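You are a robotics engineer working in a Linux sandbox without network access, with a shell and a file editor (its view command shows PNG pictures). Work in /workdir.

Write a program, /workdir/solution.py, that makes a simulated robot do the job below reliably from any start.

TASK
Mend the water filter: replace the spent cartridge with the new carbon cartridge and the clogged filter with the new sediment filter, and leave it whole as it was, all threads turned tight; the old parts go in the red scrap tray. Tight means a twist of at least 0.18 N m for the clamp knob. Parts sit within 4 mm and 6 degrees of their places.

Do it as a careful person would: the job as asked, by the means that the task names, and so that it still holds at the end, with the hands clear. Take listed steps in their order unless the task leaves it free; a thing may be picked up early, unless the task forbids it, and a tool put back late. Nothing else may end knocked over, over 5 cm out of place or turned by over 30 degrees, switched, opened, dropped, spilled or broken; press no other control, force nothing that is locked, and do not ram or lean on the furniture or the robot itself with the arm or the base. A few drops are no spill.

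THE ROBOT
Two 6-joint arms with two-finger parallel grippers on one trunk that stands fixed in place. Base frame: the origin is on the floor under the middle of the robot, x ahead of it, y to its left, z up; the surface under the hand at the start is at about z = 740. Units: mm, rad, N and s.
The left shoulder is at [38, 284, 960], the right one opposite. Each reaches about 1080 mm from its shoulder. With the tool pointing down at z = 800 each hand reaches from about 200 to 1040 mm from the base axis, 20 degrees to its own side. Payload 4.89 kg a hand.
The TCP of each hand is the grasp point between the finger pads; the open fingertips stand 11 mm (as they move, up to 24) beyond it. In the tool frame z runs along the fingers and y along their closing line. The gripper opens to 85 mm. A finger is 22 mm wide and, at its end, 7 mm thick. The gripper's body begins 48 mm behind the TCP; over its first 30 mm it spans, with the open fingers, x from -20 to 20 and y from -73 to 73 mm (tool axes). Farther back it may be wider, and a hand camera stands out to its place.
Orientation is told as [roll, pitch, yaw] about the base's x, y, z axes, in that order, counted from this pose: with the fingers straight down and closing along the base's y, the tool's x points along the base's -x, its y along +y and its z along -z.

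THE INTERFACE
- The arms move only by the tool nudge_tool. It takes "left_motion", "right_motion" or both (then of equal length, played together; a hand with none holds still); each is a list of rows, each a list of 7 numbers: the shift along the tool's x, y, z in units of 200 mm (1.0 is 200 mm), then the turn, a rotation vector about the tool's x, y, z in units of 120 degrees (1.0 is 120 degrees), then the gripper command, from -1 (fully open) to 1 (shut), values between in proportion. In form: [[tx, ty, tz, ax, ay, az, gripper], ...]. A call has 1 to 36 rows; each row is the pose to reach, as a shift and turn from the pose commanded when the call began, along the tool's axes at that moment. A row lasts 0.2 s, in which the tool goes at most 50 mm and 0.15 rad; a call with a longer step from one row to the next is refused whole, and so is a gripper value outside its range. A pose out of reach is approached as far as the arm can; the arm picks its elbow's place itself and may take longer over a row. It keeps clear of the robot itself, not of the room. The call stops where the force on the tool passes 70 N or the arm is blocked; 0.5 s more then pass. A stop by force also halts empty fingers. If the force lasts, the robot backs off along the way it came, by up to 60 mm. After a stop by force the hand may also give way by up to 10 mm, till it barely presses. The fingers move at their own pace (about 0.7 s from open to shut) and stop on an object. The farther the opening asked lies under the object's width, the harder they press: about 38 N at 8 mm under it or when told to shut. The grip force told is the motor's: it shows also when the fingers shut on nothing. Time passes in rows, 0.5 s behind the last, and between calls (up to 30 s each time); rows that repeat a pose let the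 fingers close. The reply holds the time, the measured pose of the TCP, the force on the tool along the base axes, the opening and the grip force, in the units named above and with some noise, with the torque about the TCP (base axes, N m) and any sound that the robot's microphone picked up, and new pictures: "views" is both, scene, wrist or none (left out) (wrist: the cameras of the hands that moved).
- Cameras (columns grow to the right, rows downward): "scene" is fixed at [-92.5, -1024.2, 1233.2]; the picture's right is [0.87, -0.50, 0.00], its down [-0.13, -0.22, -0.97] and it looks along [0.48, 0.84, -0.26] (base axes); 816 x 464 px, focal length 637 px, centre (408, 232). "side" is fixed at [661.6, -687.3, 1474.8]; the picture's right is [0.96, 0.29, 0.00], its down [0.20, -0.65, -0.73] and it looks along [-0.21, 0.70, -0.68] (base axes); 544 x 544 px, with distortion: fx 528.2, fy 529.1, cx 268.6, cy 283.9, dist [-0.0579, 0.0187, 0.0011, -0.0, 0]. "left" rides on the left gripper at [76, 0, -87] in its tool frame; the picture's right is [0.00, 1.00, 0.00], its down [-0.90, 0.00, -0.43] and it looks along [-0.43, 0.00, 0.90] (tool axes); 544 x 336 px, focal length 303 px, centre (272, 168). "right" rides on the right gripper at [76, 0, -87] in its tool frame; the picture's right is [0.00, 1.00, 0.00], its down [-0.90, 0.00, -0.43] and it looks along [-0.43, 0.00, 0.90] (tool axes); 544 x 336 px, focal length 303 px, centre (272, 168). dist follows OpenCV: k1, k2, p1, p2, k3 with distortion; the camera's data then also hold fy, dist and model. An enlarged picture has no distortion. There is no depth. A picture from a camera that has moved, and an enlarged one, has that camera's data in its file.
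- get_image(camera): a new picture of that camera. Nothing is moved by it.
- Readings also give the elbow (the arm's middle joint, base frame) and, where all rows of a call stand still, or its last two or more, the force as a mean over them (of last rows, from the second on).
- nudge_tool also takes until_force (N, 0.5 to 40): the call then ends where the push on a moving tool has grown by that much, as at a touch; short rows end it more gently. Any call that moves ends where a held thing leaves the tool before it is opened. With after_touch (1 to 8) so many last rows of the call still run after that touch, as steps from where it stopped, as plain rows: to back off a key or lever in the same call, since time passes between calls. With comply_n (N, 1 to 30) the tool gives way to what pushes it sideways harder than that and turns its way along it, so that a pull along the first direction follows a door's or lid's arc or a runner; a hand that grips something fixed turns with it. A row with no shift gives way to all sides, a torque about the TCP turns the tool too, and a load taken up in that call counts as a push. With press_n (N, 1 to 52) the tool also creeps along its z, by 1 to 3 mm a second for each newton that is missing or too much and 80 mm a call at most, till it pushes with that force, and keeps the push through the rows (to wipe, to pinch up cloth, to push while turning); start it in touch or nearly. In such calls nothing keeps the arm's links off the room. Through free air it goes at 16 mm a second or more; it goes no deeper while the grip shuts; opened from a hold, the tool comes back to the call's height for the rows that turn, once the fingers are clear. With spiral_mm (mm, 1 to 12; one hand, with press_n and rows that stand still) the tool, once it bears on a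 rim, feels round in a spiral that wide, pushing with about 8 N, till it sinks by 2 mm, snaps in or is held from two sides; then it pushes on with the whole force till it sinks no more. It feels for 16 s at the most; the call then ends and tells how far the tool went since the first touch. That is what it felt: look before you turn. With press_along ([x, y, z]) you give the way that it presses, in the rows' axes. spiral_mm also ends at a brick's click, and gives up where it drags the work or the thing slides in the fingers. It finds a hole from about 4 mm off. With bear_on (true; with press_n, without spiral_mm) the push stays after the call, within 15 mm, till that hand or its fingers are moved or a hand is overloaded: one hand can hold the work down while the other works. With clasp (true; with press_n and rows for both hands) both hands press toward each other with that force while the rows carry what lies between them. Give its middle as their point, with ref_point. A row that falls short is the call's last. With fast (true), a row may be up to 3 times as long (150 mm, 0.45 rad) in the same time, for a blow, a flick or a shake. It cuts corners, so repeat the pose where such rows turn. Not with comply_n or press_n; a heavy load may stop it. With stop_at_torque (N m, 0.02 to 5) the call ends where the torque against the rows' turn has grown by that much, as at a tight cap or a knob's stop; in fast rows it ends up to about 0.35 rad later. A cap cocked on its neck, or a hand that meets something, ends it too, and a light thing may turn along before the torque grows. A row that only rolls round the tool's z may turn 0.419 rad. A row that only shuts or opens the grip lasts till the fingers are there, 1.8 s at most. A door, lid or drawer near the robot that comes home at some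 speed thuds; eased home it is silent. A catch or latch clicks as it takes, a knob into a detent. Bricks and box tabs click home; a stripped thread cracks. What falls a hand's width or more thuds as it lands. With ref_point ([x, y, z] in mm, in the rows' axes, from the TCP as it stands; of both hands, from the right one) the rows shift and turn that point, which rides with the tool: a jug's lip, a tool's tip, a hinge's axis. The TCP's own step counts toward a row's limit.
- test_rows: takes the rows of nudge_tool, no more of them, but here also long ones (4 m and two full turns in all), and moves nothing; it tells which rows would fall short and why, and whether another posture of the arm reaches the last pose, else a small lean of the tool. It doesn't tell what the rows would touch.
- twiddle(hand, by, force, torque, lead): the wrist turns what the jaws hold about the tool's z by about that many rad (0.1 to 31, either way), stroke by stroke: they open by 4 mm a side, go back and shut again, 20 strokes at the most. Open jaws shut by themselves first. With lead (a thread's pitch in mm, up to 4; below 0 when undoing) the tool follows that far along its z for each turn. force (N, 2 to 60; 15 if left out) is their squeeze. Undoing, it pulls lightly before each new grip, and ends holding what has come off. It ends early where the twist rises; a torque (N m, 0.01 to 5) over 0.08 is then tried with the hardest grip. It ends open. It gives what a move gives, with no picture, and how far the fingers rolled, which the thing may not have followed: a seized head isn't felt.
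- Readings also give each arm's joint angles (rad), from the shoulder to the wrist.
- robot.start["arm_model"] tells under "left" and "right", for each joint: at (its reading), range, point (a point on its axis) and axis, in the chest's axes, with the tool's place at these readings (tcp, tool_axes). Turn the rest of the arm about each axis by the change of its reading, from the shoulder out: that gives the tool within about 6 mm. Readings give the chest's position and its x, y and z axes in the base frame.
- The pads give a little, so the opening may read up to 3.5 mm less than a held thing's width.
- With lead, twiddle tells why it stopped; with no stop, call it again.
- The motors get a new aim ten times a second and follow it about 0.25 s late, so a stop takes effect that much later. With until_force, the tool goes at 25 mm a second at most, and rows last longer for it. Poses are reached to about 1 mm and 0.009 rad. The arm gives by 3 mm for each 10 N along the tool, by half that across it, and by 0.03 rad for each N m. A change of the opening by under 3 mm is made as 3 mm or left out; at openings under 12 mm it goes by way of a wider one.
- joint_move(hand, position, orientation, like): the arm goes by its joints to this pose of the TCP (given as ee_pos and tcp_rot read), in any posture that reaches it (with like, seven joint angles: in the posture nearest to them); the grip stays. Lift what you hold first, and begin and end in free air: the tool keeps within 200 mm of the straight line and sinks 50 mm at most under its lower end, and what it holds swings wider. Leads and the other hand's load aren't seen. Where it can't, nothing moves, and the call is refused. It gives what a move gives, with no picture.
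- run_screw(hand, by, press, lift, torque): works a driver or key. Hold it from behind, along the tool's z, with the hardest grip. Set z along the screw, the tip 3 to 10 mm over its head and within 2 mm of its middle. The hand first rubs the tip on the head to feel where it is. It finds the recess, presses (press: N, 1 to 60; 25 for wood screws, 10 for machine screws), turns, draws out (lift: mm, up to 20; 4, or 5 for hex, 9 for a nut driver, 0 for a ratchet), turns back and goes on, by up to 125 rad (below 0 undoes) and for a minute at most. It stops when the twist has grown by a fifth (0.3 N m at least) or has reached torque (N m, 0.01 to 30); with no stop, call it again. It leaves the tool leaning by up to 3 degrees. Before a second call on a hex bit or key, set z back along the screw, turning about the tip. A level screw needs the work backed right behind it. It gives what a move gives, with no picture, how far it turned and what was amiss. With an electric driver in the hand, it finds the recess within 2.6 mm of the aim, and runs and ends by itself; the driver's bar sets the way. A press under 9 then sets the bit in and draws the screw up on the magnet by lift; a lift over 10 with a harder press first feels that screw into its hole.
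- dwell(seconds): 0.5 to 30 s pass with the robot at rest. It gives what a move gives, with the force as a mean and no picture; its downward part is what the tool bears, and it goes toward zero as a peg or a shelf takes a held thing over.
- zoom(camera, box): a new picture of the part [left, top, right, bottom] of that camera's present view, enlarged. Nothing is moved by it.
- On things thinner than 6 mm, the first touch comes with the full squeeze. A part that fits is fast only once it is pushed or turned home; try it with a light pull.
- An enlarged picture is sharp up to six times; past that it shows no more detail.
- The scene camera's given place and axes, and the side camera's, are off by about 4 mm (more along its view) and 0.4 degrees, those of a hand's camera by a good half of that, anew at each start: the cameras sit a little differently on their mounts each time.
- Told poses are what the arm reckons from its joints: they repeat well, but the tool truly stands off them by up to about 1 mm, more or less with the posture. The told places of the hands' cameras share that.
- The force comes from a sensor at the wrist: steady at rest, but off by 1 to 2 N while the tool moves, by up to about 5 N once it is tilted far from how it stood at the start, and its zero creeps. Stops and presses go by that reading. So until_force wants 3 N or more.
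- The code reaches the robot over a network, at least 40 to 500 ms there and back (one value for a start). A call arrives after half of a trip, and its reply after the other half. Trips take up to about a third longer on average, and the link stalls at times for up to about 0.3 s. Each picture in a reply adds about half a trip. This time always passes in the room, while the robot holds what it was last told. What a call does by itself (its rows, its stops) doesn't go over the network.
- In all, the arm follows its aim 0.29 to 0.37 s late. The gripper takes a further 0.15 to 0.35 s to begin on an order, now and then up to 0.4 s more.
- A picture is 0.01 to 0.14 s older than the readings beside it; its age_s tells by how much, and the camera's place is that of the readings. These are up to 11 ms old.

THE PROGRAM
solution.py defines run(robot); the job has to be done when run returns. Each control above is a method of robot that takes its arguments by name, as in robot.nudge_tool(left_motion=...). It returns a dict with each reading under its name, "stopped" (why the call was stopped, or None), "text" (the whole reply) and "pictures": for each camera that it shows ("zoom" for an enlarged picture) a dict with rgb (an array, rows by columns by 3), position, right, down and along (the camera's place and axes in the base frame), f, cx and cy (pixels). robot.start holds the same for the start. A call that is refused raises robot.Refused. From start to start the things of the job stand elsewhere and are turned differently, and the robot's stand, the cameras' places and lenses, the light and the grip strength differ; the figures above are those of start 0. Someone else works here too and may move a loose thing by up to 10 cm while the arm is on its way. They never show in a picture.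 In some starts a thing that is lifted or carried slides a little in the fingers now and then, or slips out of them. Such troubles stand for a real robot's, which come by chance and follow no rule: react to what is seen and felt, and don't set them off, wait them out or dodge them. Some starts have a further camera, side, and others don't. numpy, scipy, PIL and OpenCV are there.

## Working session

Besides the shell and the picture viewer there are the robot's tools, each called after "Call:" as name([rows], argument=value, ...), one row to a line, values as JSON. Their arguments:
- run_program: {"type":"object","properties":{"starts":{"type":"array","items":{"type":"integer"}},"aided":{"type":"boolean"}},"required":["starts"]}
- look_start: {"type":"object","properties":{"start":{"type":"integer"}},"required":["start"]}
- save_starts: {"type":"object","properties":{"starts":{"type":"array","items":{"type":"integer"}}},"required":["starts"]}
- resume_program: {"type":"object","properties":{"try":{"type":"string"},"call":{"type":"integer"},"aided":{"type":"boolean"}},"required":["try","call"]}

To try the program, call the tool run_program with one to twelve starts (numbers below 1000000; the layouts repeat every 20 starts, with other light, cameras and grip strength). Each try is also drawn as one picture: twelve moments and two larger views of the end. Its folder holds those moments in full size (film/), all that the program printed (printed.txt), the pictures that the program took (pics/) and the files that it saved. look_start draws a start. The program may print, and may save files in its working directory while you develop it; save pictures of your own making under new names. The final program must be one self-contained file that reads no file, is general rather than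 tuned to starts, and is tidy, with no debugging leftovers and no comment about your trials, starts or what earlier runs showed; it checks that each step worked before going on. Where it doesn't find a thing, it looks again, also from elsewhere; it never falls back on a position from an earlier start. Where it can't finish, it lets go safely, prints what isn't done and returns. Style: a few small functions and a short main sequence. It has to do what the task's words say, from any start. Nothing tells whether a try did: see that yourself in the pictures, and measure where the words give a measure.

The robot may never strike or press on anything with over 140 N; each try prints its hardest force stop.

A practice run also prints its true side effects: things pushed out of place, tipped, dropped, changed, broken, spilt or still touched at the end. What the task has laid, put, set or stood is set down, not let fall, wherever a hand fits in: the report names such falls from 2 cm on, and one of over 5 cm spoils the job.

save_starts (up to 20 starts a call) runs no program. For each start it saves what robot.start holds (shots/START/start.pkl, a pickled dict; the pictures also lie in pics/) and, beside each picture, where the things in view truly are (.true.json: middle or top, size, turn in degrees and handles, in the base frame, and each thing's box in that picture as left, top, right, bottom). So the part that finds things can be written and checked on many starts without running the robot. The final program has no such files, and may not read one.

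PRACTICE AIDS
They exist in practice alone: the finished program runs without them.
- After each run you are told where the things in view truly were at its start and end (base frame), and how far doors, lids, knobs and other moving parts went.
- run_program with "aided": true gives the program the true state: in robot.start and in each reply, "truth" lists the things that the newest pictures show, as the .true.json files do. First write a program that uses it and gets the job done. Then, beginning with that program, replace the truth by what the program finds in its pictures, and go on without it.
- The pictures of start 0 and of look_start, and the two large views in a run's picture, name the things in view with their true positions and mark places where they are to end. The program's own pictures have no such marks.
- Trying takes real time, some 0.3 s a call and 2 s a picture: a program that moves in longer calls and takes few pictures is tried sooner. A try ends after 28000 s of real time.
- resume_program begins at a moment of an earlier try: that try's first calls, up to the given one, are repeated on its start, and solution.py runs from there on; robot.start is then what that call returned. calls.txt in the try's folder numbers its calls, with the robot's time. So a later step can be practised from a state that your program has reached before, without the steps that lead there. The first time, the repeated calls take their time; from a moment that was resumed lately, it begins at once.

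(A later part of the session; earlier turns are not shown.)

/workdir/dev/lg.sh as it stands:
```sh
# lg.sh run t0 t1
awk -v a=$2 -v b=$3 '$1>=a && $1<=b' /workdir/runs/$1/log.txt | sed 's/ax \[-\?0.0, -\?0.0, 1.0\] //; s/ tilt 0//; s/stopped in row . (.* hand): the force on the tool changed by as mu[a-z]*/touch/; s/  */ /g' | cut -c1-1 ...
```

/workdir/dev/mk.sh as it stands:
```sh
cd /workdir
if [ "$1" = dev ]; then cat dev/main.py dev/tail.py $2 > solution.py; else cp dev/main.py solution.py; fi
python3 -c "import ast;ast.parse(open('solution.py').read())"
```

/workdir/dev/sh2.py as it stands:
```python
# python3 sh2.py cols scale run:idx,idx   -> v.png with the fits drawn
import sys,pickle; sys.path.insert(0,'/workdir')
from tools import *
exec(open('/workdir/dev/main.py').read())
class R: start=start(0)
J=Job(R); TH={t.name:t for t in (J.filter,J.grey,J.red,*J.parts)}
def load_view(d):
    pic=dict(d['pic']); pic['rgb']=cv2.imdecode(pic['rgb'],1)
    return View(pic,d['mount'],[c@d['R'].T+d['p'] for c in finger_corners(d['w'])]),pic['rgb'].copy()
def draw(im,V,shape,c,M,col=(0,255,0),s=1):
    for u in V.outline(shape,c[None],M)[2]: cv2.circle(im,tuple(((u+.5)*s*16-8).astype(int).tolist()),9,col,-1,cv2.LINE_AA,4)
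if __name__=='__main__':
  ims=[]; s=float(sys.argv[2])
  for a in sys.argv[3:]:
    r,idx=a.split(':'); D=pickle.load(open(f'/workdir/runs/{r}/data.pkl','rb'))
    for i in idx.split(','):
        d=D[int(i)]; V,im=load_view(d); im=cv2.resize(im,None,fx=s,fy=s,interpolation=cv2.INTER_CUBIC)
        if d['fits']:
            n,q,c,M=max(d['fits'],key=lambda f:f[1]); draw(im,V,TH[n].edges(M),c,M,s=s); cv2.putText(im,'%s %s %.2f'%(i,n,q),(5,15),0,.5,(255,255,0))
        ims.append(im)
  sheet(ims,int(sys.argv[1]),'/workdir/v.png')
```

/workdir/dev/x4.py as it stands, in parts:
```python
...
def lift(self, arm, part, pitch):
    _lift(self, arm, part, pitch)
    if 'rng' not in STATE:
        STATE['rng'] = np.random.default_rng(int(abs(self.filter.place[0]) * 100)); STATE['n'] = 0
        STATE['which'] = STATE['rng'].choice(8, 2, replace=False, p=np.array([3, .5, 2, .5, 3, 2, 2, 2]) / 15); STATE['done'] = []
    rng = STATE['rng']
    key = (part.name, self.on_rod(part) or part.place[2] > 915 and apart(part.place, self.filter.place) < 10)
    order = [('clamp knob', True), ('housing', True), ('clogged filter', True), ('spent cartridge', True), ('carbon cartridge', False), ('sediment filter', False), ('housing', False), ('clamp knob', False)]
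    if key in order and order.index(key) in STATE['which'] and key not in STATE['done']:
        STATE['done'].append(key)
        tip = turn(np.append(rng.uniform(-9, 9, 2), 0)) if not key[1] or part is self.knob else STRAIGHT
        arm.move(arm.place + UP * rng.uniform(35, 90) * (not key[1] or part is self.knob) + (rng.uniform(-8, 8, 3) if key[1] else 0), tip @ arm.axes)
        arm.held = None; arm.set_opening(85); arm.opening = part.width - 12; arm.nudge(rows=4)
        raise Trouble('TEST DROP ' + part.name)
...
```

```bash
cd /workdir/dev; sed -i "s/p=np.array(\[3, .5, 2, .5, 3, 2, 2, 2\]) \/ 15/p=np.array([1, .25, .5, .25, 5, 3, 3.5, 1.5]) \/ 15/; s/rng.uniform(35, 90)/rng.uniform(50, 150)/" x4.py; sh mk.sh dev dev/x4.py; tail -13 ../solution.py | head -5
```

```text
    if 'rng' not in STATE:
        STATE['rng'] = np.random.default_rng(int(abs(self.filter.place[0]) * 100)); STATE['n'] = 0
        STATE['which'] = STATE['rng'].choice(8, 2, replace=False, p=np.array([1, .25, .5, .25, 5, 3, 3.5, 1.5]) / 15); STATE['done'] = []
    rng = STATE['rng']
    key = (part.name, self.on_rod(part) or part.place[2] > 915 and apart(part.place, self.filter.place) < 10)
```

Call:
run_program(starts=[1,2,3,7,8,11,13,18], aided=true)

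```text
start 1: the program ran to its end; ended at 997 s after 392 calls; force stops 0; side effects: none; picture: runs/031_start1/film.png
truly, at the start (base frame, mm): water filter middle [598.0, -40.0, 827.0], turned -134.0 degrees; carbon cartridge middle [567.0, 223.0, 781.0], turned -115.0 degrees; sediment filter middle [605.0, 304.0, 765.0], turned -115.0 degrees; clear housing middle [621.0, -16.0, 834.0], turned -134.0 degrees; clamp knob middle [621.0, -16.0, 909.0], turned -134.0 degrees; spent cartridge middle [621.0, -16.0, 807.0], turned -134.0 degrees; clogged filter middle [621.0, -16.0, 866.0], turned -134.0 degrees; filter scrap top [572.0, -288.0, 744.0], turned -57.0 degrees; red scrap tray middle [572.0, -288.0, 755.0], turned -57.0 degrees; grey tray middle [658.0, 230.0, 747.0], turned -115.0 degrees
truly, at the end (base frame, mm): water filter middle [598.0, -38.0, 827.0], turned -132.0 degrees; carbon cartridge middle [619.0, -14.0, 807.0], turned -174.0 degrees; sediment filter middle [618.0, -14.0, 866.0], turned -117.0 degrees; clear housing middle [619.0, -15.0, 834.0], turned -127.0 degrees; clamp knob middle [620.0, -14.0, 909.0], turned -151.0 degrees; spent cartridge middle [553.0, -257.0, 781.0], turned -130.0 degrees; clogged filter middle [592.0, -317.0, 765.0], turned 180.0 degrees; filter scrap top [572.0, -288.0, 744.0], turned -57.0 degrees
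 510.3 TROUBLE TEST DROP carbon cartridge
 593.8 TROUBLE the sediment filter is not where it was
 643.6 TROUBLE TEST DROP sediment filter
The filter is mended.

start 2: the program ran to its end; ended at 938 s after 399 calls; force stops 0; side effects: none; picture: runs/031_start2/film.png
truly, at the start (base frame, mm): water filter middle [445.0, 45.0, 827.0], turned -93.0 degrees; carbon cartridge middle [547.0, 251.0, 781.0], turned -93.0 degrees; sediment filter middle [552.0, 340.0, 765.0], turned -93.0 degrees; clear housing middle [447.0, 77.0, 834.0], turned -93.0 degrees; clamp knob middle [447.0, 77.0, 909.0], turned -93.0 degrees; spent cartridge middle [447.0, 77.0, 807.0], turned -93.0 degrees; clogged filter middle [447.0, 77.0, 866.0], turned -93.0 degrees; filter scrap top [488.0, -256.0, 744.0], turned -111.0 degrees; red scrap tray middle [488.0, -256.0, 755.0], turned -111.0 degrees; grey tray middle [629.0, 291.0, 747.0], turned -93.0 degrees
truly, at the end (base frame, mm): water filter middle [445.0, 45.0, 827.0], turned -93.0 degrees; carbon cartridge middle [447.0, 77.0, 807.0], turned -117.0 degrees; sediment filter middle [446.0, 76.0, 866.0], turned -83.0 degrees; clear housing middle [447.0, 78.0, 834.0], turned -84.0 degrees; clamp knob middle [447.0, 77.0, 909.0], turned 83.0 degrees; spent cartridge middle [499.0, -220.0, 781.0], turned -44.0 degrees; clogged filter middle [474.0, -288.0, 765.0], turned -38.0 degrees; filter scrap top [488.0, -256.0, 744.0], turned -111.0 degrees; red scrap tray middle [488.0, -256.0, 755.0], turned -111.0 degrees
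 483.1 TROUBLE TEST DROP carbon cartridge
 673.6 TROUBLE TEST DROP clamp knob
The filter is mended.

start 3: the program ran to its end; ended at 908 s after 398 calls; force stops 0; side effects: none; picture: runs/031_start3/film.png
truly, at the start (base frame, mm): water filter middle [576.0, -30.0, 827.0], turned -79.0 degrees; carbon cartridge middle [538.0, 224.0, 781.0], turned -101.0 degrees; sediment filter middle [554.0, 312.0, 765.0], turned -101.0 degrees; clear housing middle [569.0, 2.0, 834.0], turned -79.0 degrees; clamp knob middle [569.0, 2.0, 909.0], turned -79.0 degrees; spent cartridge middle [569.0, 2.0, 807.0], turned -79.0 degrees; clogged filter middle [569.0, 2.0, 866.0], turned -79.0 degrees; filter scrap top [581.0, -267.0, 744.0], turned -75.0 degrees; grey tray middle [625.0, 253.0, 747.0], turned -101.0 degrees; red scrap tray middle [581.0, -267.0, 755.0], turned -75.0 degrees; leaflet middle [878.0, -116.0, 873.0], turned -90.0 degrees
truly, at the end (base frame, mm): water filter middle [575.0, -30.0, 827.0], turned -79.0 degrees; carbon cartridge middle [568.0, 3.0, 807.0], turned -117.0 degrees; sediment filter middle [568.0, 2.0, 866.0], turned -43.0 degrees; clear housing middle [569.0, 3.0, 834.0], turned -65.0 degrees; clamp knob middle [569.0, 2.0, 909.0], turned -94.0 degrees; spent cartridge middle [570.0, -233.0, 781.0], turned -151.0 degrees; clogged filter middle [588.0, -301.0, 765.0], turned 5.0 degrees; filter scrap top [581.0, -267.0, 744.0], turned -75.0 degrees
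 471.8 TROUBLE TEST DROP carbon cartridge
 622.8 TROUBLE TEST DROP housing
The filter is mended.

start 7: the program ran to its end; ended at 957 s after 383 calls; force stops 0; side effects: none; picture: runs/031_start7/film.png
truly, at the start (base frame, mm): water filter middle [676.0, -29.0, 827.0], turned -68.0 degrees; carbon cartridge middle [576.0, 188.0, 781.0], turned -99.0 degrees; sediment filter middle [590.0, 277.0, 765.0], turned -99.0 degrees; clear housing middle [664.0, 1.0, 834.0], turned -68.0 degrees; clamp knob middle [664.0, 1.0, 909.0], turned -68.0 degrees; spent cartridge middle [664.0, 1.0, 807.0], turned -68.0 degrees; clogged filter middle [664.0, 1.0, 866.0], turned -68.0 degrees; filter scrap top [598.0, -288.0, 744.0], turned -96.0 degrees; red scrap tray middle [598.0, -288.0, 755.0], turned -96.0 degrees; grey tray middle [662.0, 220.0, 747.0], turned -99.0 degrees
truly, at the end (base frame, mm): water filter middle [676.0, -29.0, 827.0], turned -68.0 degrees; carbon cartridge middle [662.0, 1.0, 807.0], turned -138.0 degrees; sediment filter middle [663.0, 1.0, 866.0], turned -143.0 degrees; clear housing middle [663.0, 0.0, 834.0], turned -64.0 degrees; clamp knob middle [664.0, 1.0, 909.0], turned -95.0 degrees; spent cartridge middle [602.0, -252.0, 781.0], turned -25.0 degrees; clogged filter middle [595.0, -323.0, 765.0], turned -17.0 degrees; filter scrap top [598.0, -288.0, 744.0], turned -96.0 degrees
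 613.9 TROUBLE TEST DROP housing
 706.1 TROUBLE TEST DROP clamp knob
The filter is mended.

start 8: the program ran to its end; ended at 824 s after 415 calls; force stops 0; side effects: none; picture: runs/031_start8/film.png
truly, at the start (base frame, mm): water filter middle [469.0, 3.0, 827.0], turned -67.0 degrees; carbon cartridge middle [490.0, 236.0, 781.0], turned -101.0 degrees; sediment filter middle [506.0, 325.0, 765.0], turned -101.0 degrees; clear housing middle [457.0, 33.0, 834.0], turned -67.0 degrees; clamp knob middle [457.0, 33.0, 909.0], turned -67.0 degrees; spent cartridge middle [457.0, 33.0, 807.0], turned -67.0 degrees; clogged filter middle [457.0, 33.0, 866.0], turned -67.0 degrees; filter scrap top [584.0, -243.0, 744.0], turned -54.0 degrees; grey tray middle [577.0, 266.0, 747.0], turned -101.0 degrees; red scrap tray middle [584.0, -243.0, 755.0], turned -54.0 degrees; leaflet middle [855.0, 79.0, 873.0], turned -85.0 degrees
truly, at the end (base frame, mm): water filter middle [469.0, 3.0, 827.0], turned -67.0 degrees; carbon cartridge middle [456.0, 32.0, 807.0], turned -139.0 degrees; sediment filter middle [455.0, 32.0, 866.0], turned -116.0 degrees; clear housing middle [230.0, 405.0, 768.0], turned -116.0 degrees; clamp knob middle [653.0, 255.0, 755.0], turned -72.0 degrees; spent cartridge middle [560.0, -212.0, 781.0], turned -114.0 degrees; clogged filter middle [603.0, -273.0, 765.0], turned -106.0 degrees; filter scrap top [584.0, -243.0, 744.0], turned -54.0 degrees
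 406.7 TROUBLE TEST DROP clogged filter
 625.3 TROUBLE TEST DROP housing
 700.9    stop left stopped in row 4 (left hand): the arm was blocked (arm near the robot' [246.1, 378.1, 1009.3] [0.7, -0.8, 0.1]
 700.9 TROUBLE the left arm did not get to its place
 727.2 TROUBLE the left arm did not get to its place
 754.2 TROUBLE the left arm did not get to its place
 780.6 TROUBLE the left arm did not get to its place
 806.6 TROUBLE the left arm did not get to its place
Not done, because the left arm did not get to its place: close filter

start 11: the program ran to its end; ended at 929 s after 380 calls; force stops 0; side effects: none; picture: runs/031_start11/film.png
truly, at the start (base frame, mm): water filter middle [591.0, -25.0, 827.0], turned -66.0 degrees; carbon cartridge middle [520.0, 185.0, 781.0], turned -90.0 degrees; sediment filter middle [520.0, 275.0, 765.0], turned -90.0 degrees; clear housing middle [578.0, 5.0, 834.0], turned -66.0 degrees; clamp knob middle [578.0, 5.0, 909.0], turned -66.0 degrees; spent cartridge middle [578.0, 5.0, 807.0], turned -66.0 degrees; clogged filter middle [578.0, 5.0, 866.0], turned -66.0 degrees; filter scrap top [632.0, -308.0, 744.0], turned -115.0 degrees; grey tray middle [600.0, 229.0, 747.0], turned -90.0 degrees; red scrap tray middle [632.0, -308.0, 755.0], turned -115.0 degrees; leaflet middle [878.0, -49.0, 873.0], turned -88.0 degrees
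truly, at the end (base frame, mm): water filter middle [591.0, -24.0, 827.0], turned -66.0 degrees; carbon cartridge middle [577.0, 5.0, 807.0], turned -140.0 degrees; sediment filter middle [576.0, 6.0, 866.0], turned -47.0 degrees; clear housing middle [577.0, 5.0, 834.0], turned -62.0 degrees; clamp knob middle [578.0, 5.0, 909.0], turned 85.0 degrees; spent cartridge middle [650.0, -272.0, 781.0], turned -38.0 degrees; clogged filter middle [618.0, -339.0, 765.0], turned -37.0 degrees; filter scrap top [632.0, -308.0, 744.0], turned -115.0 degrees
 537.5 TROUBLE TEST DROP sediment filter
 681.8 TROUBLE TEST DROP clamp knob
The filter is mended.

start 13: the program ran to its end; ended at 723 s after 327 calls; force stops 0; side effects: none; picture: runs/031_start13/film.png
truly, at the start (base frame, mm): water filter middle [693.0, 19.0, 827.0], turned -62.0 degrees; carbon cartridge middle [563.0, 207.0, 781.0], turned -91.0 degrees; sediment filter middle [565.0, 297.0, 765.0], turned -91.0 degrees; clear housing middle [678.0, 48.0, 834.0], turned -62.0 degrees; clamp knob middle [678.0, 48.0, 909.0], turned -62.0 degrees; spent cartridge middle [678.0, 48.0, 807.0], turned -62.0 degrees; clogged filter middle [678.0, 48.0, 866.0], turned -62.0 degrees; filter scrap top [653.0, -263.0, 744.0], turned -100.0 degrees; grey tray middle [644.0, 250.0, 747.0], turned -91.0 degrees
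truly, at the end (base frame, mm): water filter middle [693.0, 19.0, 827.0], turned -62.0 degrees; carbon cartridge middle [593.0, 243.0, 767.0], turned -28.0 degrees; sediment filter middle [567.0, 298.0, 765.0], turned -86.0 degrees; clear housing middle [661.0, 206.0, 808.0], turned -63.0 degrees; clamp knob middle [722.0, 262.0, 755.0], turned -72.0 degrees; spent cartridge middle [659.0, -227.0, 781.0], turned -17.0 degrees; clogged filter middle [647.0, -300.0, 765.0], turned -15.0 degrees; filter scrap top [653.0, -263.0, 744.0], turned -100.0 degrees
 367.1 TROUBLE TEST DROP housing
 550.0 TROUBLE TEST DROP carbon cartridge
 580.2 TROUBLE the left arm did not get to its place
 609.6 TROUBLE something is in the way of the fingers at the carbon cartridge
 639.7 TROUBLE something is in the way of the fingers at the carbon cartridge
 671.5 TROUBLE something is in the way of the fingers at the carbon cartridge
 702.2 TROUBLE something is in the way of the fingers at the carbon cartridge
Not done, because something is in the way of the fingers at the carbon cartridge: fit new parts, close filter

start 18: the program ran to its end; ended at 1233 s after 484 calls; force stops 0; side effects: none; picture: runs/031_start18/film.png
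truly, at the start (base frame, mm): water filter middle [646.0, -24.0, 827.0], turned -22.0 degrees; carbon cartridge middle [585.0, 146.0, 781.0], turned -93.0 degrees; sediment filter middle [589.0, 236.0, 765.0], turned -93.0 degrees; clear housing middle [616.0, -12.0, 834.0], turned -22.0 degrees; clamp knob middle [616.0, -12.0, 909.0], turned -22.0 degrees; spent cartridge middle [616.0, -12.0, 807.0], turned -22.0 degrees; clogged filter middle [616.0, -12.0, 866.0], turned -22.0 degrees; filter scrap top [579.0, -235.0, 744.0], turned -98.0 degrees; red scrap tray middle [579.0, -235.0, 755.0], turned -98.0 degrees
truly, at the end (base frame, mm): water filter middle [646.0, -24.0, 827.0], turned -22.0 degrees; carbon cartridge middle [616.0, -12.0, 807.0], turned -140.0 degrees; sediment filter middle [615.0, -11.0, 866.0], turned -13.0 degrees; clear housing middle [616.0, -11.0, 834.0], turned 102.0 degrees; clamp knob middle [616.0, -12.0, 909.0], turned -36.0 degrees; spent cartridge middle [583.0, -202.0, 781.0], turned 19.0 degrees; clogged filter middle [573.0, -273.0, 765.0], turned 20.0 degrees; filter scrap top [579.0, -235.0, 744.0], turned -98.0 degrees
 598.3 TROUBLE TEST DROP sediment filter
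 801.3 TROUBLE TEST DROP housing
The filter is mended.
```

```bash
cd /workdir/dev; sh lg.sh 031_start13 560 612 | grep -v "q -\?0.[012]" | cut -c1-140; grep "#[0-9]* carbon" ../runs/031_start13/log.txt | awk '$1>560 && $1<612 {print $2}' | uniq | tr -d '#' | paste -sd,; python3 sh2.py 3 1 031_start13:$(grep "#[0-9]* carbon" ../runs/031_start13/log.txt | awk '$1>560 && $1<612 {print $2}' | uniq | tr -d '#' | tail -3| paste -sd,)
```

```text
 561.9 #53 water filter q 0.82 [678.32, 46.94, 782.0] yaw -62 err [0.6, -0.8, 0.0]
 564.7 #54 carbon cartridge q 0.65 [635.17, 262.47, 767.0] ax [0.46, 0.89, 0.0] yaw 63 err [1.1, -1.9, 0.0] tilt 90
 570.5 #56 carbon cartridge q 0.71 [634.98, 262.78, 767.0] ax [0.47, 0.88, 0.0] yaw 62 err [0.4, -1.4, 0.0] tilt 90
 570.5 found carbon cartridge [634.98, 262.78, 767.0] [0.47, 0.88, 0.0] err [0.4, -1.4, 0.0] tilt 90
 570.5 pose [623.73, 241.58, 770.9] heading 62.07 room -18.02
 580.2 TROUBLE the left arm did not get to its place
 586.5 stop left touch [627.6, 240.7, 877.0] [-2.2, 0.9, 6.9]
 593.5 #58 water filter q 0.82 [678.24, 47.01, 782.0] yaw -62 err [0.5, -0.7, 0.0]
 596.4 #59 carbon cartridge q 0.47 [587.31, 259.58, 819.0] yaw -1 err [-5.7, 16.6, 14.5] tilt 90
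 596.4 #59 carbon cartridge q 0.77 [611.21, 275.51, 767.0] ax [0.46, 0.89, 0.0] yaw 62 err [0.8, -0.7, 0.0] tilt 90
 601.9 #61 carbon cartridge q 0.72 [610.7, 275.68, 767.0] ax [0.48, 0.88, 0.0] yaw 62 err [-0.2, -0.3, 0.0] tilt 90
 601.9 found carbon cartridge [610.7, 275.68, 767.0] [0.48, 0.88, 0.0] err [-0.2, -0.3, 0.0] tilt 90
 601.9 pose [599.26, 254.59, 770.9] heading 61.52 room -19.06
 608.2 #62 carbon cartridge q 0.69 [610.11, 275.67, 767.0] ax [0.47, 0.88, 0.0] yaw 62 err [-0.7, -0.4, 0.0] tilt 90
 608.2 pose [598.74, 254.54, 770.9] heading 61.72 room -18.82
 609.6 stop left touch [600.0, 255.1, 848.9] [-0.8, 0.7, 0.9]
 609.6 TROUBLE something is in the way of the fingers at the carbon cartridge
54,56,59,61,62
```

View /workdir/v.png

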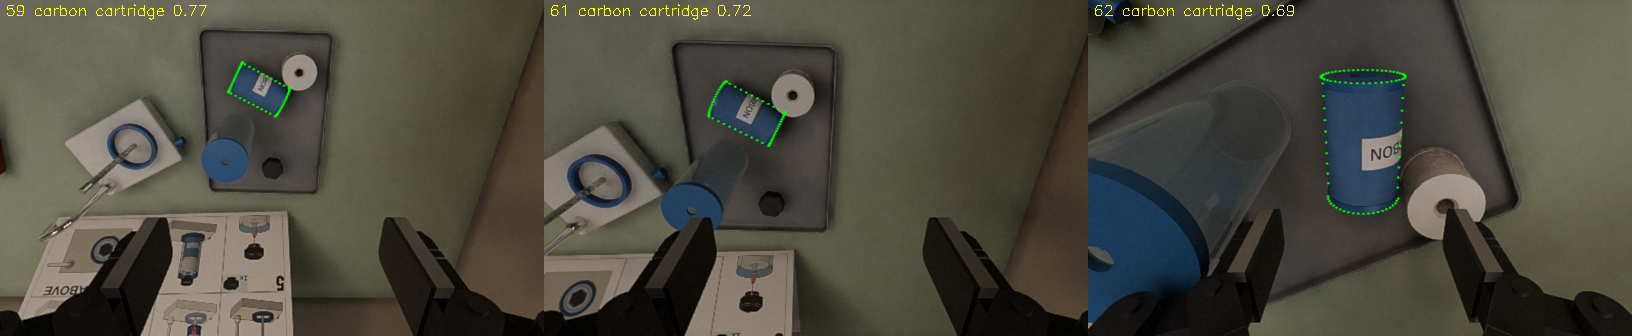

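```bash
cd /workdir && cat dev/mk.sh && wc -l dev/main.py && sed -n 1,420p dev/main.py
```

```text
cd /workdir
if [ "$1" = dev ]; then cat dev/main.py dev/tail.py $2 > solution.py; else cp dev/main.py solution.py; fi
python3 -c "import ast;ast.parse(open('solution.py').read())"
824 dev/main.py
"""Mends the water filter.

The left hand takes off the knob and the housing and parks them on the grey tray, the right hand
puts the old parts in the red tray, and the left hand builds the filter up again. Things are found
by laying their outlines over the hand cameras' pictures. Units: mm, degrees, N.
"""
from contextlib import suppress

import cv2
import numpy as np
from scipy.spatial.transform import Rotation

UP = np.array([0., 0., 1.])
STRAIGHT = np.eye(3)
DOWNWARD = np.diag([-1., 1., -1.])
TABLE = 740
BASE_TOP = TABLE + 30
ROD_TIP = TABLE + 174
CLEAR_HEIGHT = ROD_TIP + 36
BENCH, BENCH_HEADING = np.array([300., 200., TABLE]), 45
SIDE_LIMIT = 570
THREAD_PITCH = 1.25
TIGHT = .26
SEEN = .25

# Tints weigh log red, green and blue: a thing has its tint where each row beats the surroundings by 1.
BLUE, PALE_BLUE = [(-2, 0, 2), (0, -3, 3)], [(-4, 0, 4)]
RED, GREY = [(4, -4, 0)], [(11, -25, 11), (-5, 0, 0)]
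ORANGE, WHITE, DARK = [(0, 4, -4), (8, 0, -8)], [(4, 0, 0), (0, 0, 4)], [(-3, 0, 0), (0, 0, -3)]


class Trouble(Exception):
    """A step did not work."""


# ---------------------------------------------------------------- geometry

def unit(v):
    return v / (np.linalg.norm(v, axis=-1, keepdims=True) + 1e-12)


def apart(a, b):
    """Distance as seen from above."""
    return np.linalg.norm((a - b)[..., :2], axis=-1)


def at_height(point, z):
    return np.array([point[0], point[1], z])


def turn(degrees):
    return Rotation.from_rotvec(np.radians(degrees)).as_matrix()


def turns(step, span=360, first=0):
    return [turn(UP * yaw) for yaw in range(first, first + span, step)]


def pitched(degrees):
    return turn([0, -degrees, 0])


def heading(axes):
    return np.degrees(np.arctan2(-axes[0, 1], axes[1, 1]))


def circle(radius, sides=24):
    angles = np.arange(sides) * 2 * np.pi / sides
    return (radius * np.array([np.cos(angles), np.sin(angles), 0 * angles])).T


def rectangle(x, y):
    return np.array([[x, y, 0], [-x, y, 0], [-x, -y, 0], [x, -y, 0]], float)


def grid(x, y, step):
    return np.mgrid[-x:x + .1:step, -y:y + .1:step, 0:1].reshape(3, -1).T


def prism(corners, low, high, waist=1, spacing=7, blunt=False):
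    """Points on a prism's edges, with each edge's direction and the normals of the two faces at it.

    A blunt rim shows only against the background, a sharp one also between its faces.
    """
    side = np.roll(corners, -1, 0) - corners
    along, up = unit(side), np.tile(UP, (len(side), 1))
    out = np.cross(along, UP)
    shares = np.linspace(.1, .9, 9) if len(side) == 4 else [0, .5]
    rims = [(corners + s * side + z * UP, along, out, way * up + blunt * out / 100) for s in shares for z, way in ((low, -1), (high, 1))]
    walls = [(corners * waist + z * UP, up, out, np.roll(out, 1, 0)) for z in np.arange(low + spacing * .57, high - spacing * .43, spacing)]
    return np.hstack(rims + walls)


class Thing:
    """A thing's looks and, once it has been seen, its pose. The place is the middle of its top."""

    def __init__(self, name, tint, radius, height, shape, yaws, extra=()):
        self.name, self.tint, self.radius, self.height, self.shape, self.yaws = name, tint, radius, height, shape, yaws
        self.body = np.vstack([shape[0], *extra])
        self.place, self.axes = None, STRAIGHT

    def points(self):
        return self.body @ self.axes.T + self.place

    def bottom(self):
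        return self.points()[:, 2].min()

    def covers(self, points):
        local, edges = ((points - self.place) @ self.axes)[..., :2], self.shape[0, :, :2]
        return ((local > edges.min(0)) & (local < edges.max(0))).all(-1)

    def poses(self):
        """The ways in which it may rest: how high its place then is, and the turns."""
        return [(self.height, self.yaws)]

    def edges(self, axes):
        return self.shape

    def likeness(self, a, b, c, d):
        """How much four colours in a row look like its edge, with the edge between b and c."""
        return contrast(b, c) - (contrast(a, b) + contrast(c, d)) / 2


class Tray(Thing):
    def likeness(self, a, b, c, d):
        return abs(np.log(a * b / (c * d)) @ self.tint[0]) / 20 - .08


class Part(Thing):
    """A tube that sits on the rod with its top at seat, and is gripped depth under that top, at a tilt."""
    lying_turns = [yaw @ pitched(-90) for yaw in turns(6, 180, BENCH_HEADING - 90)]

    def __init__(self, name, tint, width, height, seat, depth, tilt=0):
        tube = prism(circle(width / 2 + .1), -height, 0, .97)
        super().__init__(name, tint, width / 2, height, tube, [STRAIGHT])
        self.width, self.seat, self.depth, self.tilt, self.fallen_shape = width, seat, depth, tilt, tube

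    def upright(self):
        return self.axes[2, 2] > .5

    def lying(self):
        return abs(self.axes[2, 2]) < .5

    def poses(self):
        return [(self.height, self.yaws), (self.radius, self.lying_turns)]

    def edges(self, axes):
        return self.shape if axes[2, 2] > .5 else self.fallen_shape

    def grip_points(self, pitch):
        """Near its upper end or, if it is to be carried lying, in the middle or near either end."""
        depths = [self.depth if self.upright() or self.lying() else self.height - self.depth]
        if self.lying() and not pitch:
            depths = [self.height / 2, self.depth, self.height - self.depth]
        return self.place - np.outer(depths, self.axes[:, 2])

    def reversed_in(self, view):
        """Whether the picture shows its ends the other way round."""
        return False

    def reverse(self):
        self.place, self.axes = self.place - self.axes[:, 2] * self.height, self.axes @ pitched(180)


class Housing(Part):
    """A clear tube with a blue lid."""
    lid = prism(circle(29.05), -6, 0)

    def __init__(self):
        super().__init__('housing', PALE_BLUE, 58, 128, BASE_TOP + 128, 20)
        self.shape = np.hstack([self.lid, prism(circle(4.6, 8), 0, 0)])
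        self.fallen_shape = prism(circle(29.3, 12), -128, 0, spacing=4, blunt=True)

    def reversed_in(self, view):
        ends = self.place + UP * self.radius - np.add.outer([0, self.height], np.arange(-10, 10))[..., None] * self.axes[:, 2]
        rgb = sample(view.rgb, view.project(ends))
        return self.lying() and (rgb[..., 2] / rgb[..., 0]).max(1).argmax() == 1


class Knob(Part):
    """A six-lobed head with a plain top, on a neck with a threaded hole."""
    lying_turns = [yaw @ pitched(-90) for yaw in turns(6)]

    def __init__(self):
        super().__init__('clamp knob', DARK, 31, 23, BASE_TOP + 151, 8)
        lobes = circle(17 - .85 * np.cos(np.arange(36) * np.pi / 3), 36)
        self.shape, self.yaws = prism(lobes, -15.2, -2.2, blunt=True), turns(6, 60)
        head, neck = (prism(circle(r, 12), low, high, spacing=3, blunt=True) for r, low, high in ((17, -15.2, -2.2), (11, -23, -15)))
        self.fallen_shape = np.hstack([head, neck[:, neck[0, :, 2] < -15]])

    def reversed_in(self, view):
        top = view.project(self.place + grid(7, 7, 2))
        rgb = sample(view.rgb, top)
        return self.upright() and sample(view.free, top).min() > .99 and contrast(rgb, rgb.mean(0)).max() > .3


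# ---------------------------------------------------------------- seeing

def contrast(a, b):
    return np.linalg.norm(a - b, axis=-1) / ((a + b).mean(-1) / 2 + 10)


class View:
    """A hand camera's picture, corrected for the camera's mount, with what hides the scene masked."""

    def __init__(self, picture, mount, hidden):
        self.f, self.centre = picture['f'], np.array([picture['cx'], picture['cy']]) - .5
        self.eye, self.axes = np.array(picture['position']), np.array([picture[k] for k in ('right', 'down', 'along')])
        self.eye, self.axes = self.mounted(mount)
        self.rgb = cv2.GaussianBlur(picture['rgb'].astype(np.float32) + 4, (0, 0), .8)
        self.free = np.pad(np.ones(np.array(self.rgb.shape[:2]) - 6, np.float32), 3)
        for points in hidden:
            cv2.fillConvexPoly(self.free, cv2.convexHull(self.project(points).astype(np.int32)), 0)

    def mounted(self, mount):
        return self.eye + mount[:3] @ self.axes, turn(mount[3:]) @ self.axes

    def project(self, points, mount=np.zeros(6)):
        eye, axes = self.mounted(mount)
        rays = (points - eye) @ axes.T
        return self.centre + self.f * rays[..., :2] / np.maximum(rays[..., 2:], 1)

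    def outline(self, shape, places, axes):
        """The edge points that show at each place: whose they are, the points, pixels, normals and px per mm."""
        points, along, one, other = shape @ axes.T
        front = [(self.eye - places) @ n.T > (points * n).sum(1) for n in (one, other)]
        owner, i = np.nonzero((front[0] != front[1]) | (front[0] & ((one * other).sum(1) < .001)))
        points = points[i] + places[owner]
        pixels = self.project(points)
        normals = unit(self.project(points + along[i]) - pixels)[:, ::-1] * [1, -1]
        return owner, shape[0, i], pixels, normals, self.f / np.maximum((points - self.eye) @ self.axes[2:].T, 1)


def sample(image, pixels):
    flat = np.vstack([pixels.reshape(-1, 2), [0, 0]]).astype(np.float32)[None]
    pieces = np.array_split(flat, flat.shape[1] // 30000 + 1, 1)
    values = [cv2.remap(image, p, None, cv2.INTER_LINEAR, borderMode=cv2.BORDER_REPLICATE)[0] for p in pieces]
    return np.concatenate(values)[:-1].reshape(pixels.shape[:-1] + image.shape[2:])


def agreement(view, thing, places, axes, blur=1):
    """For each place, how much stronger the picture's edges are on the outline than beside it, up to 1."""
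    owner, _, pixels, normals, scale = view.outline(thing.edges(axes), places, axes)
    step = normals * np.maximum(scale * max(thing.radius / 25, blur), 2)
    edge = thing.likeness(*(sample(view.rgb, pixels + k * step) for k in (-3, -1, 1, 3)))
    seen = sample(view.free, pixels - 3 * step) * sample(view.free, pixels + 3 * step)
    found, free, whole = (np.bincount(owner, w, len(places)) for w in (seen * edge / (abs(edge) + .1), seen, None))
    return found / np.maximum(free, .6 * whole + 1)


def nearest_edges(view, pixels, step):
    """How many steps (-10 to 10) from each pixel the best edge lies, and how sure that is."""
    spots = pixels[:, None] + np.arange(-12, 13)[:, None] * step[:, None]
    line = sample(view.rgb, spots)
    slope = contrast(line[:, 2:], line[:, :-2]) * (sample(view.free, spots).min(1, keepdims=True) > .99)
    k = (slope[:, 1:-1] * np.exp(-(np.arange(-10, 11) / 12) ** 2)).argmax(1)
    a, b, c = (slope[np.arange(len(k)), k + i] for i in range(3))
    peak = (b >= a) & (b > c)
    sure = peak * np.minimum(np.maximum(b, contrast(line[:, 0], line[:, -1])) / .2, 1)
    return k - 10 + peak * (a - c) / (a - 2 * b + c - 1e-9) / 2, sure


def fit(views, shape, place, axes, slack, reaches=(3, 2, 1.5, 1.5)):
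    """Draws the outline onto the edges. slack: the play in its shift, its turn and the camera's mount."""
    slack, change = np.pad(slack, (0, 12 - len(slack))), np.zeros(12)

    def posed(q):
        return place + (q * slack)[:3], turn((q * slack)[3:6]) @ axes, (q * slack)[6:]

    def drawn(view, points, q):
        shifted, turned, mount = posed(q)
        return view.project(points @ turned.T + shifted, mount)

    def gaps(view, reach):
        shifted, turned, _ = posed(change)
        _, points, _, normals, scale = view.outline(shape, shifted[None], turned)
        pixels = drawn(view, points, change)
        steps, sure = nearest_edges(view, pixels, normals * scale * reach / 12)
        slopes = [((drawn(view, points, change + d / 100) - pixels) * normals / scale).sum(1) * 100 for d in np.eye(12)]
        return [steps * reach / 12, sure, *slopes]

    for reach in reaches:
        table, step = np.hstack([gaps(view, reach) for view in views]), np.zeros(12)
        gap, sure, slopes = table[0], table[1], table[2:]
        for width in (1, .5, .3, .2, .2):
            weighted = slopes * 4 * sure / (1 + ((gap - step @ slopes) / (reach * width)) ** 2) ** 2
            step = np.linalg.solve(weighted @ slopes.T + np.eye(12), weighted @ gap - change)
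        change = change + step
    return posed(change)


def best_fit(views, thing, places, yaws, weigh, slack=(5, 5, 0, 0, 0, 5)):
    """Fits from the likeliest few places and turns; gives the best as (score, place, axes)."""
    def score(spots, axes, blur):
        return np.mean([agreement(view, thing, spots, axes, blur) for view in views], 0) * weigh(spots, axes)

    scores, fits = np.array([score(places, axes, 2) for axes in yaws]), []
    for _ in range(min(len(places), 6)):
        i, j = np.unravel_index(scores.argmax(), scores.shape)
        place, axes, _ = fit(views, thing.edges(yaws[i]), places[j], yaws[i], slack)
        fits.append((score(place[None], axes, 1)[0], place, axes))
        scores[:, np.linalg.norm(places - places[j], axis=1) < 3.5] = -1
    return max(fits, key=lambda guess: guess[0])


def near(expected):
    return lambda places, axes: 1 / (1 + (apart(places, expected) / 10) ** 2)


def search(views, thing, places, yaws):
    """The best fit among the places that have the thing's tint; red does not count as dark."""
    view = views[0]
    tint = np.log(view.rgb) @ np.float32(thing.tint).T
    usable = view.free * ((thing.tint is not DARK) | (view.rgb[..., 0] < 1.7 * view.rgb[..., 1]))

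    def tinted(spots, axes):
        inner = view.project(spots[:, None] + (circle(.8 * thing.radius, 12) - 3 * UP) @ axes.T)
        outer = view.project(spots[:, None] + circle(1.8 * thing.radius, 12))
        lead = sample(tint, inner) - np.median(sample(tint, outer), 1, keepdims=True)
        return (np.clip(lead, 0, 1).min(2) * sample(usable, inner)).sum(1) / np.maximum(sample(view.free, inner).sum(1), 6)

    places = places[np.argsort(-np.max([tinted(places, axes) for axes in yaws[::10]], 0))[:1200]]
    return best_fit(views, thing, places, yaws, lambda spots, axes: np.minimum(2 * tinted(spots, axes), 1))


# ---------------------------------------------------------------- the arms

def finger_corners(width):
    """Corners of the two fingers in the tool's frame."""
    tip = 25 - 13 * (width / 85) ** 2.5
    finger = np.array([(x, width / 2 + y, tip - z) for x in (-12, 12) for y, z in ((0, 0), (9, 0), (20, 25), (55, 50), (0, 60))])
    return finger, finger * [1, -1, 1]


def hand_balls(width):
    """Balls (x, y, z, radius) in the tool's frame that cover the fingers, the hand and its camera."""
    y = width / 2
    finger = np.array([(0, y + 4, 12, 12), (0, y + 5, -6, 12), (0, y + 16, -25, 19), (0, y / 2 + 32, -50, 23), (0, 32, -70, 22)])
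    return np.vstack([finger, finger * [1, -1, 1, 1], (0, 0, -68, 20), (82, 0, -98, 28), (55, 0, -105, 18), (-48, 0, -103, 31),
                      [(0, 0, z, 43) for z in (-110, -145, -195, -242, -270)]])


def wrist_balls(side, place, axes):
    """Balls that cover the wrist's joints and the forearm's end, and how much reach the arm has to spare."""
    shoulder = np.array([60, 420 * side, 960])
    last = place - 242 * axes[:, 2]
    bearing = np.arctan2(*(last - shoulder)[1::-1]) + side * np.arcsin(min(134 / apart(last, shoulder), 1))
    out = side * np.array([-np.sin(bearing), np.cos(bearing), 0])
    link = side * unit(np.cross(axes[:, 2], out))
    first = last - 100 * link + 127 * out
    centres = [last - k * link for k in (50, 100, 136)] + [first + k * out for k in (-67, 0, 30)]
    return np.c_[centres, np.full(6, 45)], 805 - np.linalg.norm(first - shoulder)


class Arm:
    def __init__(self, robot, name, side):
        self.robot, self.name, self.side = robot, name, side
        self.mount, self.opening, self.pitch, self.held, self.hold = np.zeros(6), 85, 0, None, None
        self.read(robot.start)

    def read(self, reply):
        """Takes in the readings, carries the held part along and tells why the call stopped."""
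        self.place = np.array(reply[self.name + '_ee_pos'], float)
        self.axes = Rotation.from_euler('xyz', reply[self.name + '_tcp_rot']).as_matrix() @ DOWNWARD
        self.width, self.twist = reply[self.name + '_width'], reply[self.name + '_moment'][2]
        part, stopped = self.held, reply.get('stopped') or ''
        if part and ('left the tool' in stopped or self.width < part.width - 4):
            self.held = None
            raise Trouble(f'the {part.name} slipped out of the fingers')
        if part:
            part.place, part.axes = self.place + self.axes @ self.hold[0], self.axes @ self.hold[1]
        return stopped

    def carry(self, part):
        """Notes how the part lies in the hand; the jaws have centred it between them."""
        self.held, self.hold = part, ((part.place - self.place) @ self.axes * [1, 0, 1], self.axes.T @ part.axes)

    def nudge(self, shift=np.zeros(3), spin=np.zeros(3), rows=1, **options):
        grip = 1 - 2 * self.opening / 85
        motion = [[*(shift * k / 200).tolist(), *(spin * k / 120).tolist(), grip] for k in np.arange(1, rows + 1) / rows]
        return self.read(self.robot.nudge_tool(**{self.name + '_motion': motion}, views='none', **options))

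    def set_opening(self, opening):
        self.opening = min(float(opening), 85)
        self.nudge()

    def twiddle(self, **options):
        return self.read(self.robot.twiddle(hand=self.name, force=30, **options))

    def move(self, place, axes, **options):
        shift = (place - self.place) @ self.axes
        spin = np.degrees(Rotation.from_matrix(self.axes.T @ axes).as_rotvec())
        return self.nudge(shift, spin, int(max(np.linalg.norm(shift) / 40, np.linalg.norm(spin) / 8)) + 1, **options)

    def go(self, place, axes, within=3):
        """Moves through free air and checks the arrival."""
        for _ in range(4):
            if np.linalg.norm(place - self.place) < within and abs(axes - self.axes).max() < within / 150:
                return
            if self.move(place, axes):
                break
        if np.linalg.norm(place - self.place) > 3:
            raise Trouble(f'the {self.name} arm did not get to its place')

    def feel(self, place, axes, force=5):
        """Moves slowly and straight up or down until something is touched; tells the way that is left."""
        for z in np.linspace(self.place[2], place[2], int(abs(place[2] - self.place[2]) / 45) + 2)[1:]:
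            if self.move(at_height(place, z), axes, until_force=force):
                break
        return abs(self.place[2] - place[2])

    def clear_height(self):
        """The height at which the hand and its load pass over everything."""
        return CLEAR_HEIGHT + (np.linalg.norm(self.held.points() - self.place, axis=1).max() if self.held else 40)

    def rise(self):
        if self.place[2] < self.clear_height() - 20 and self.move(at_height(self.place, self.clear_height() - 10), self.axes):
            raise Trouble(f'the {self.name} arm is blocked')

    def travel(self, place, axes):
```

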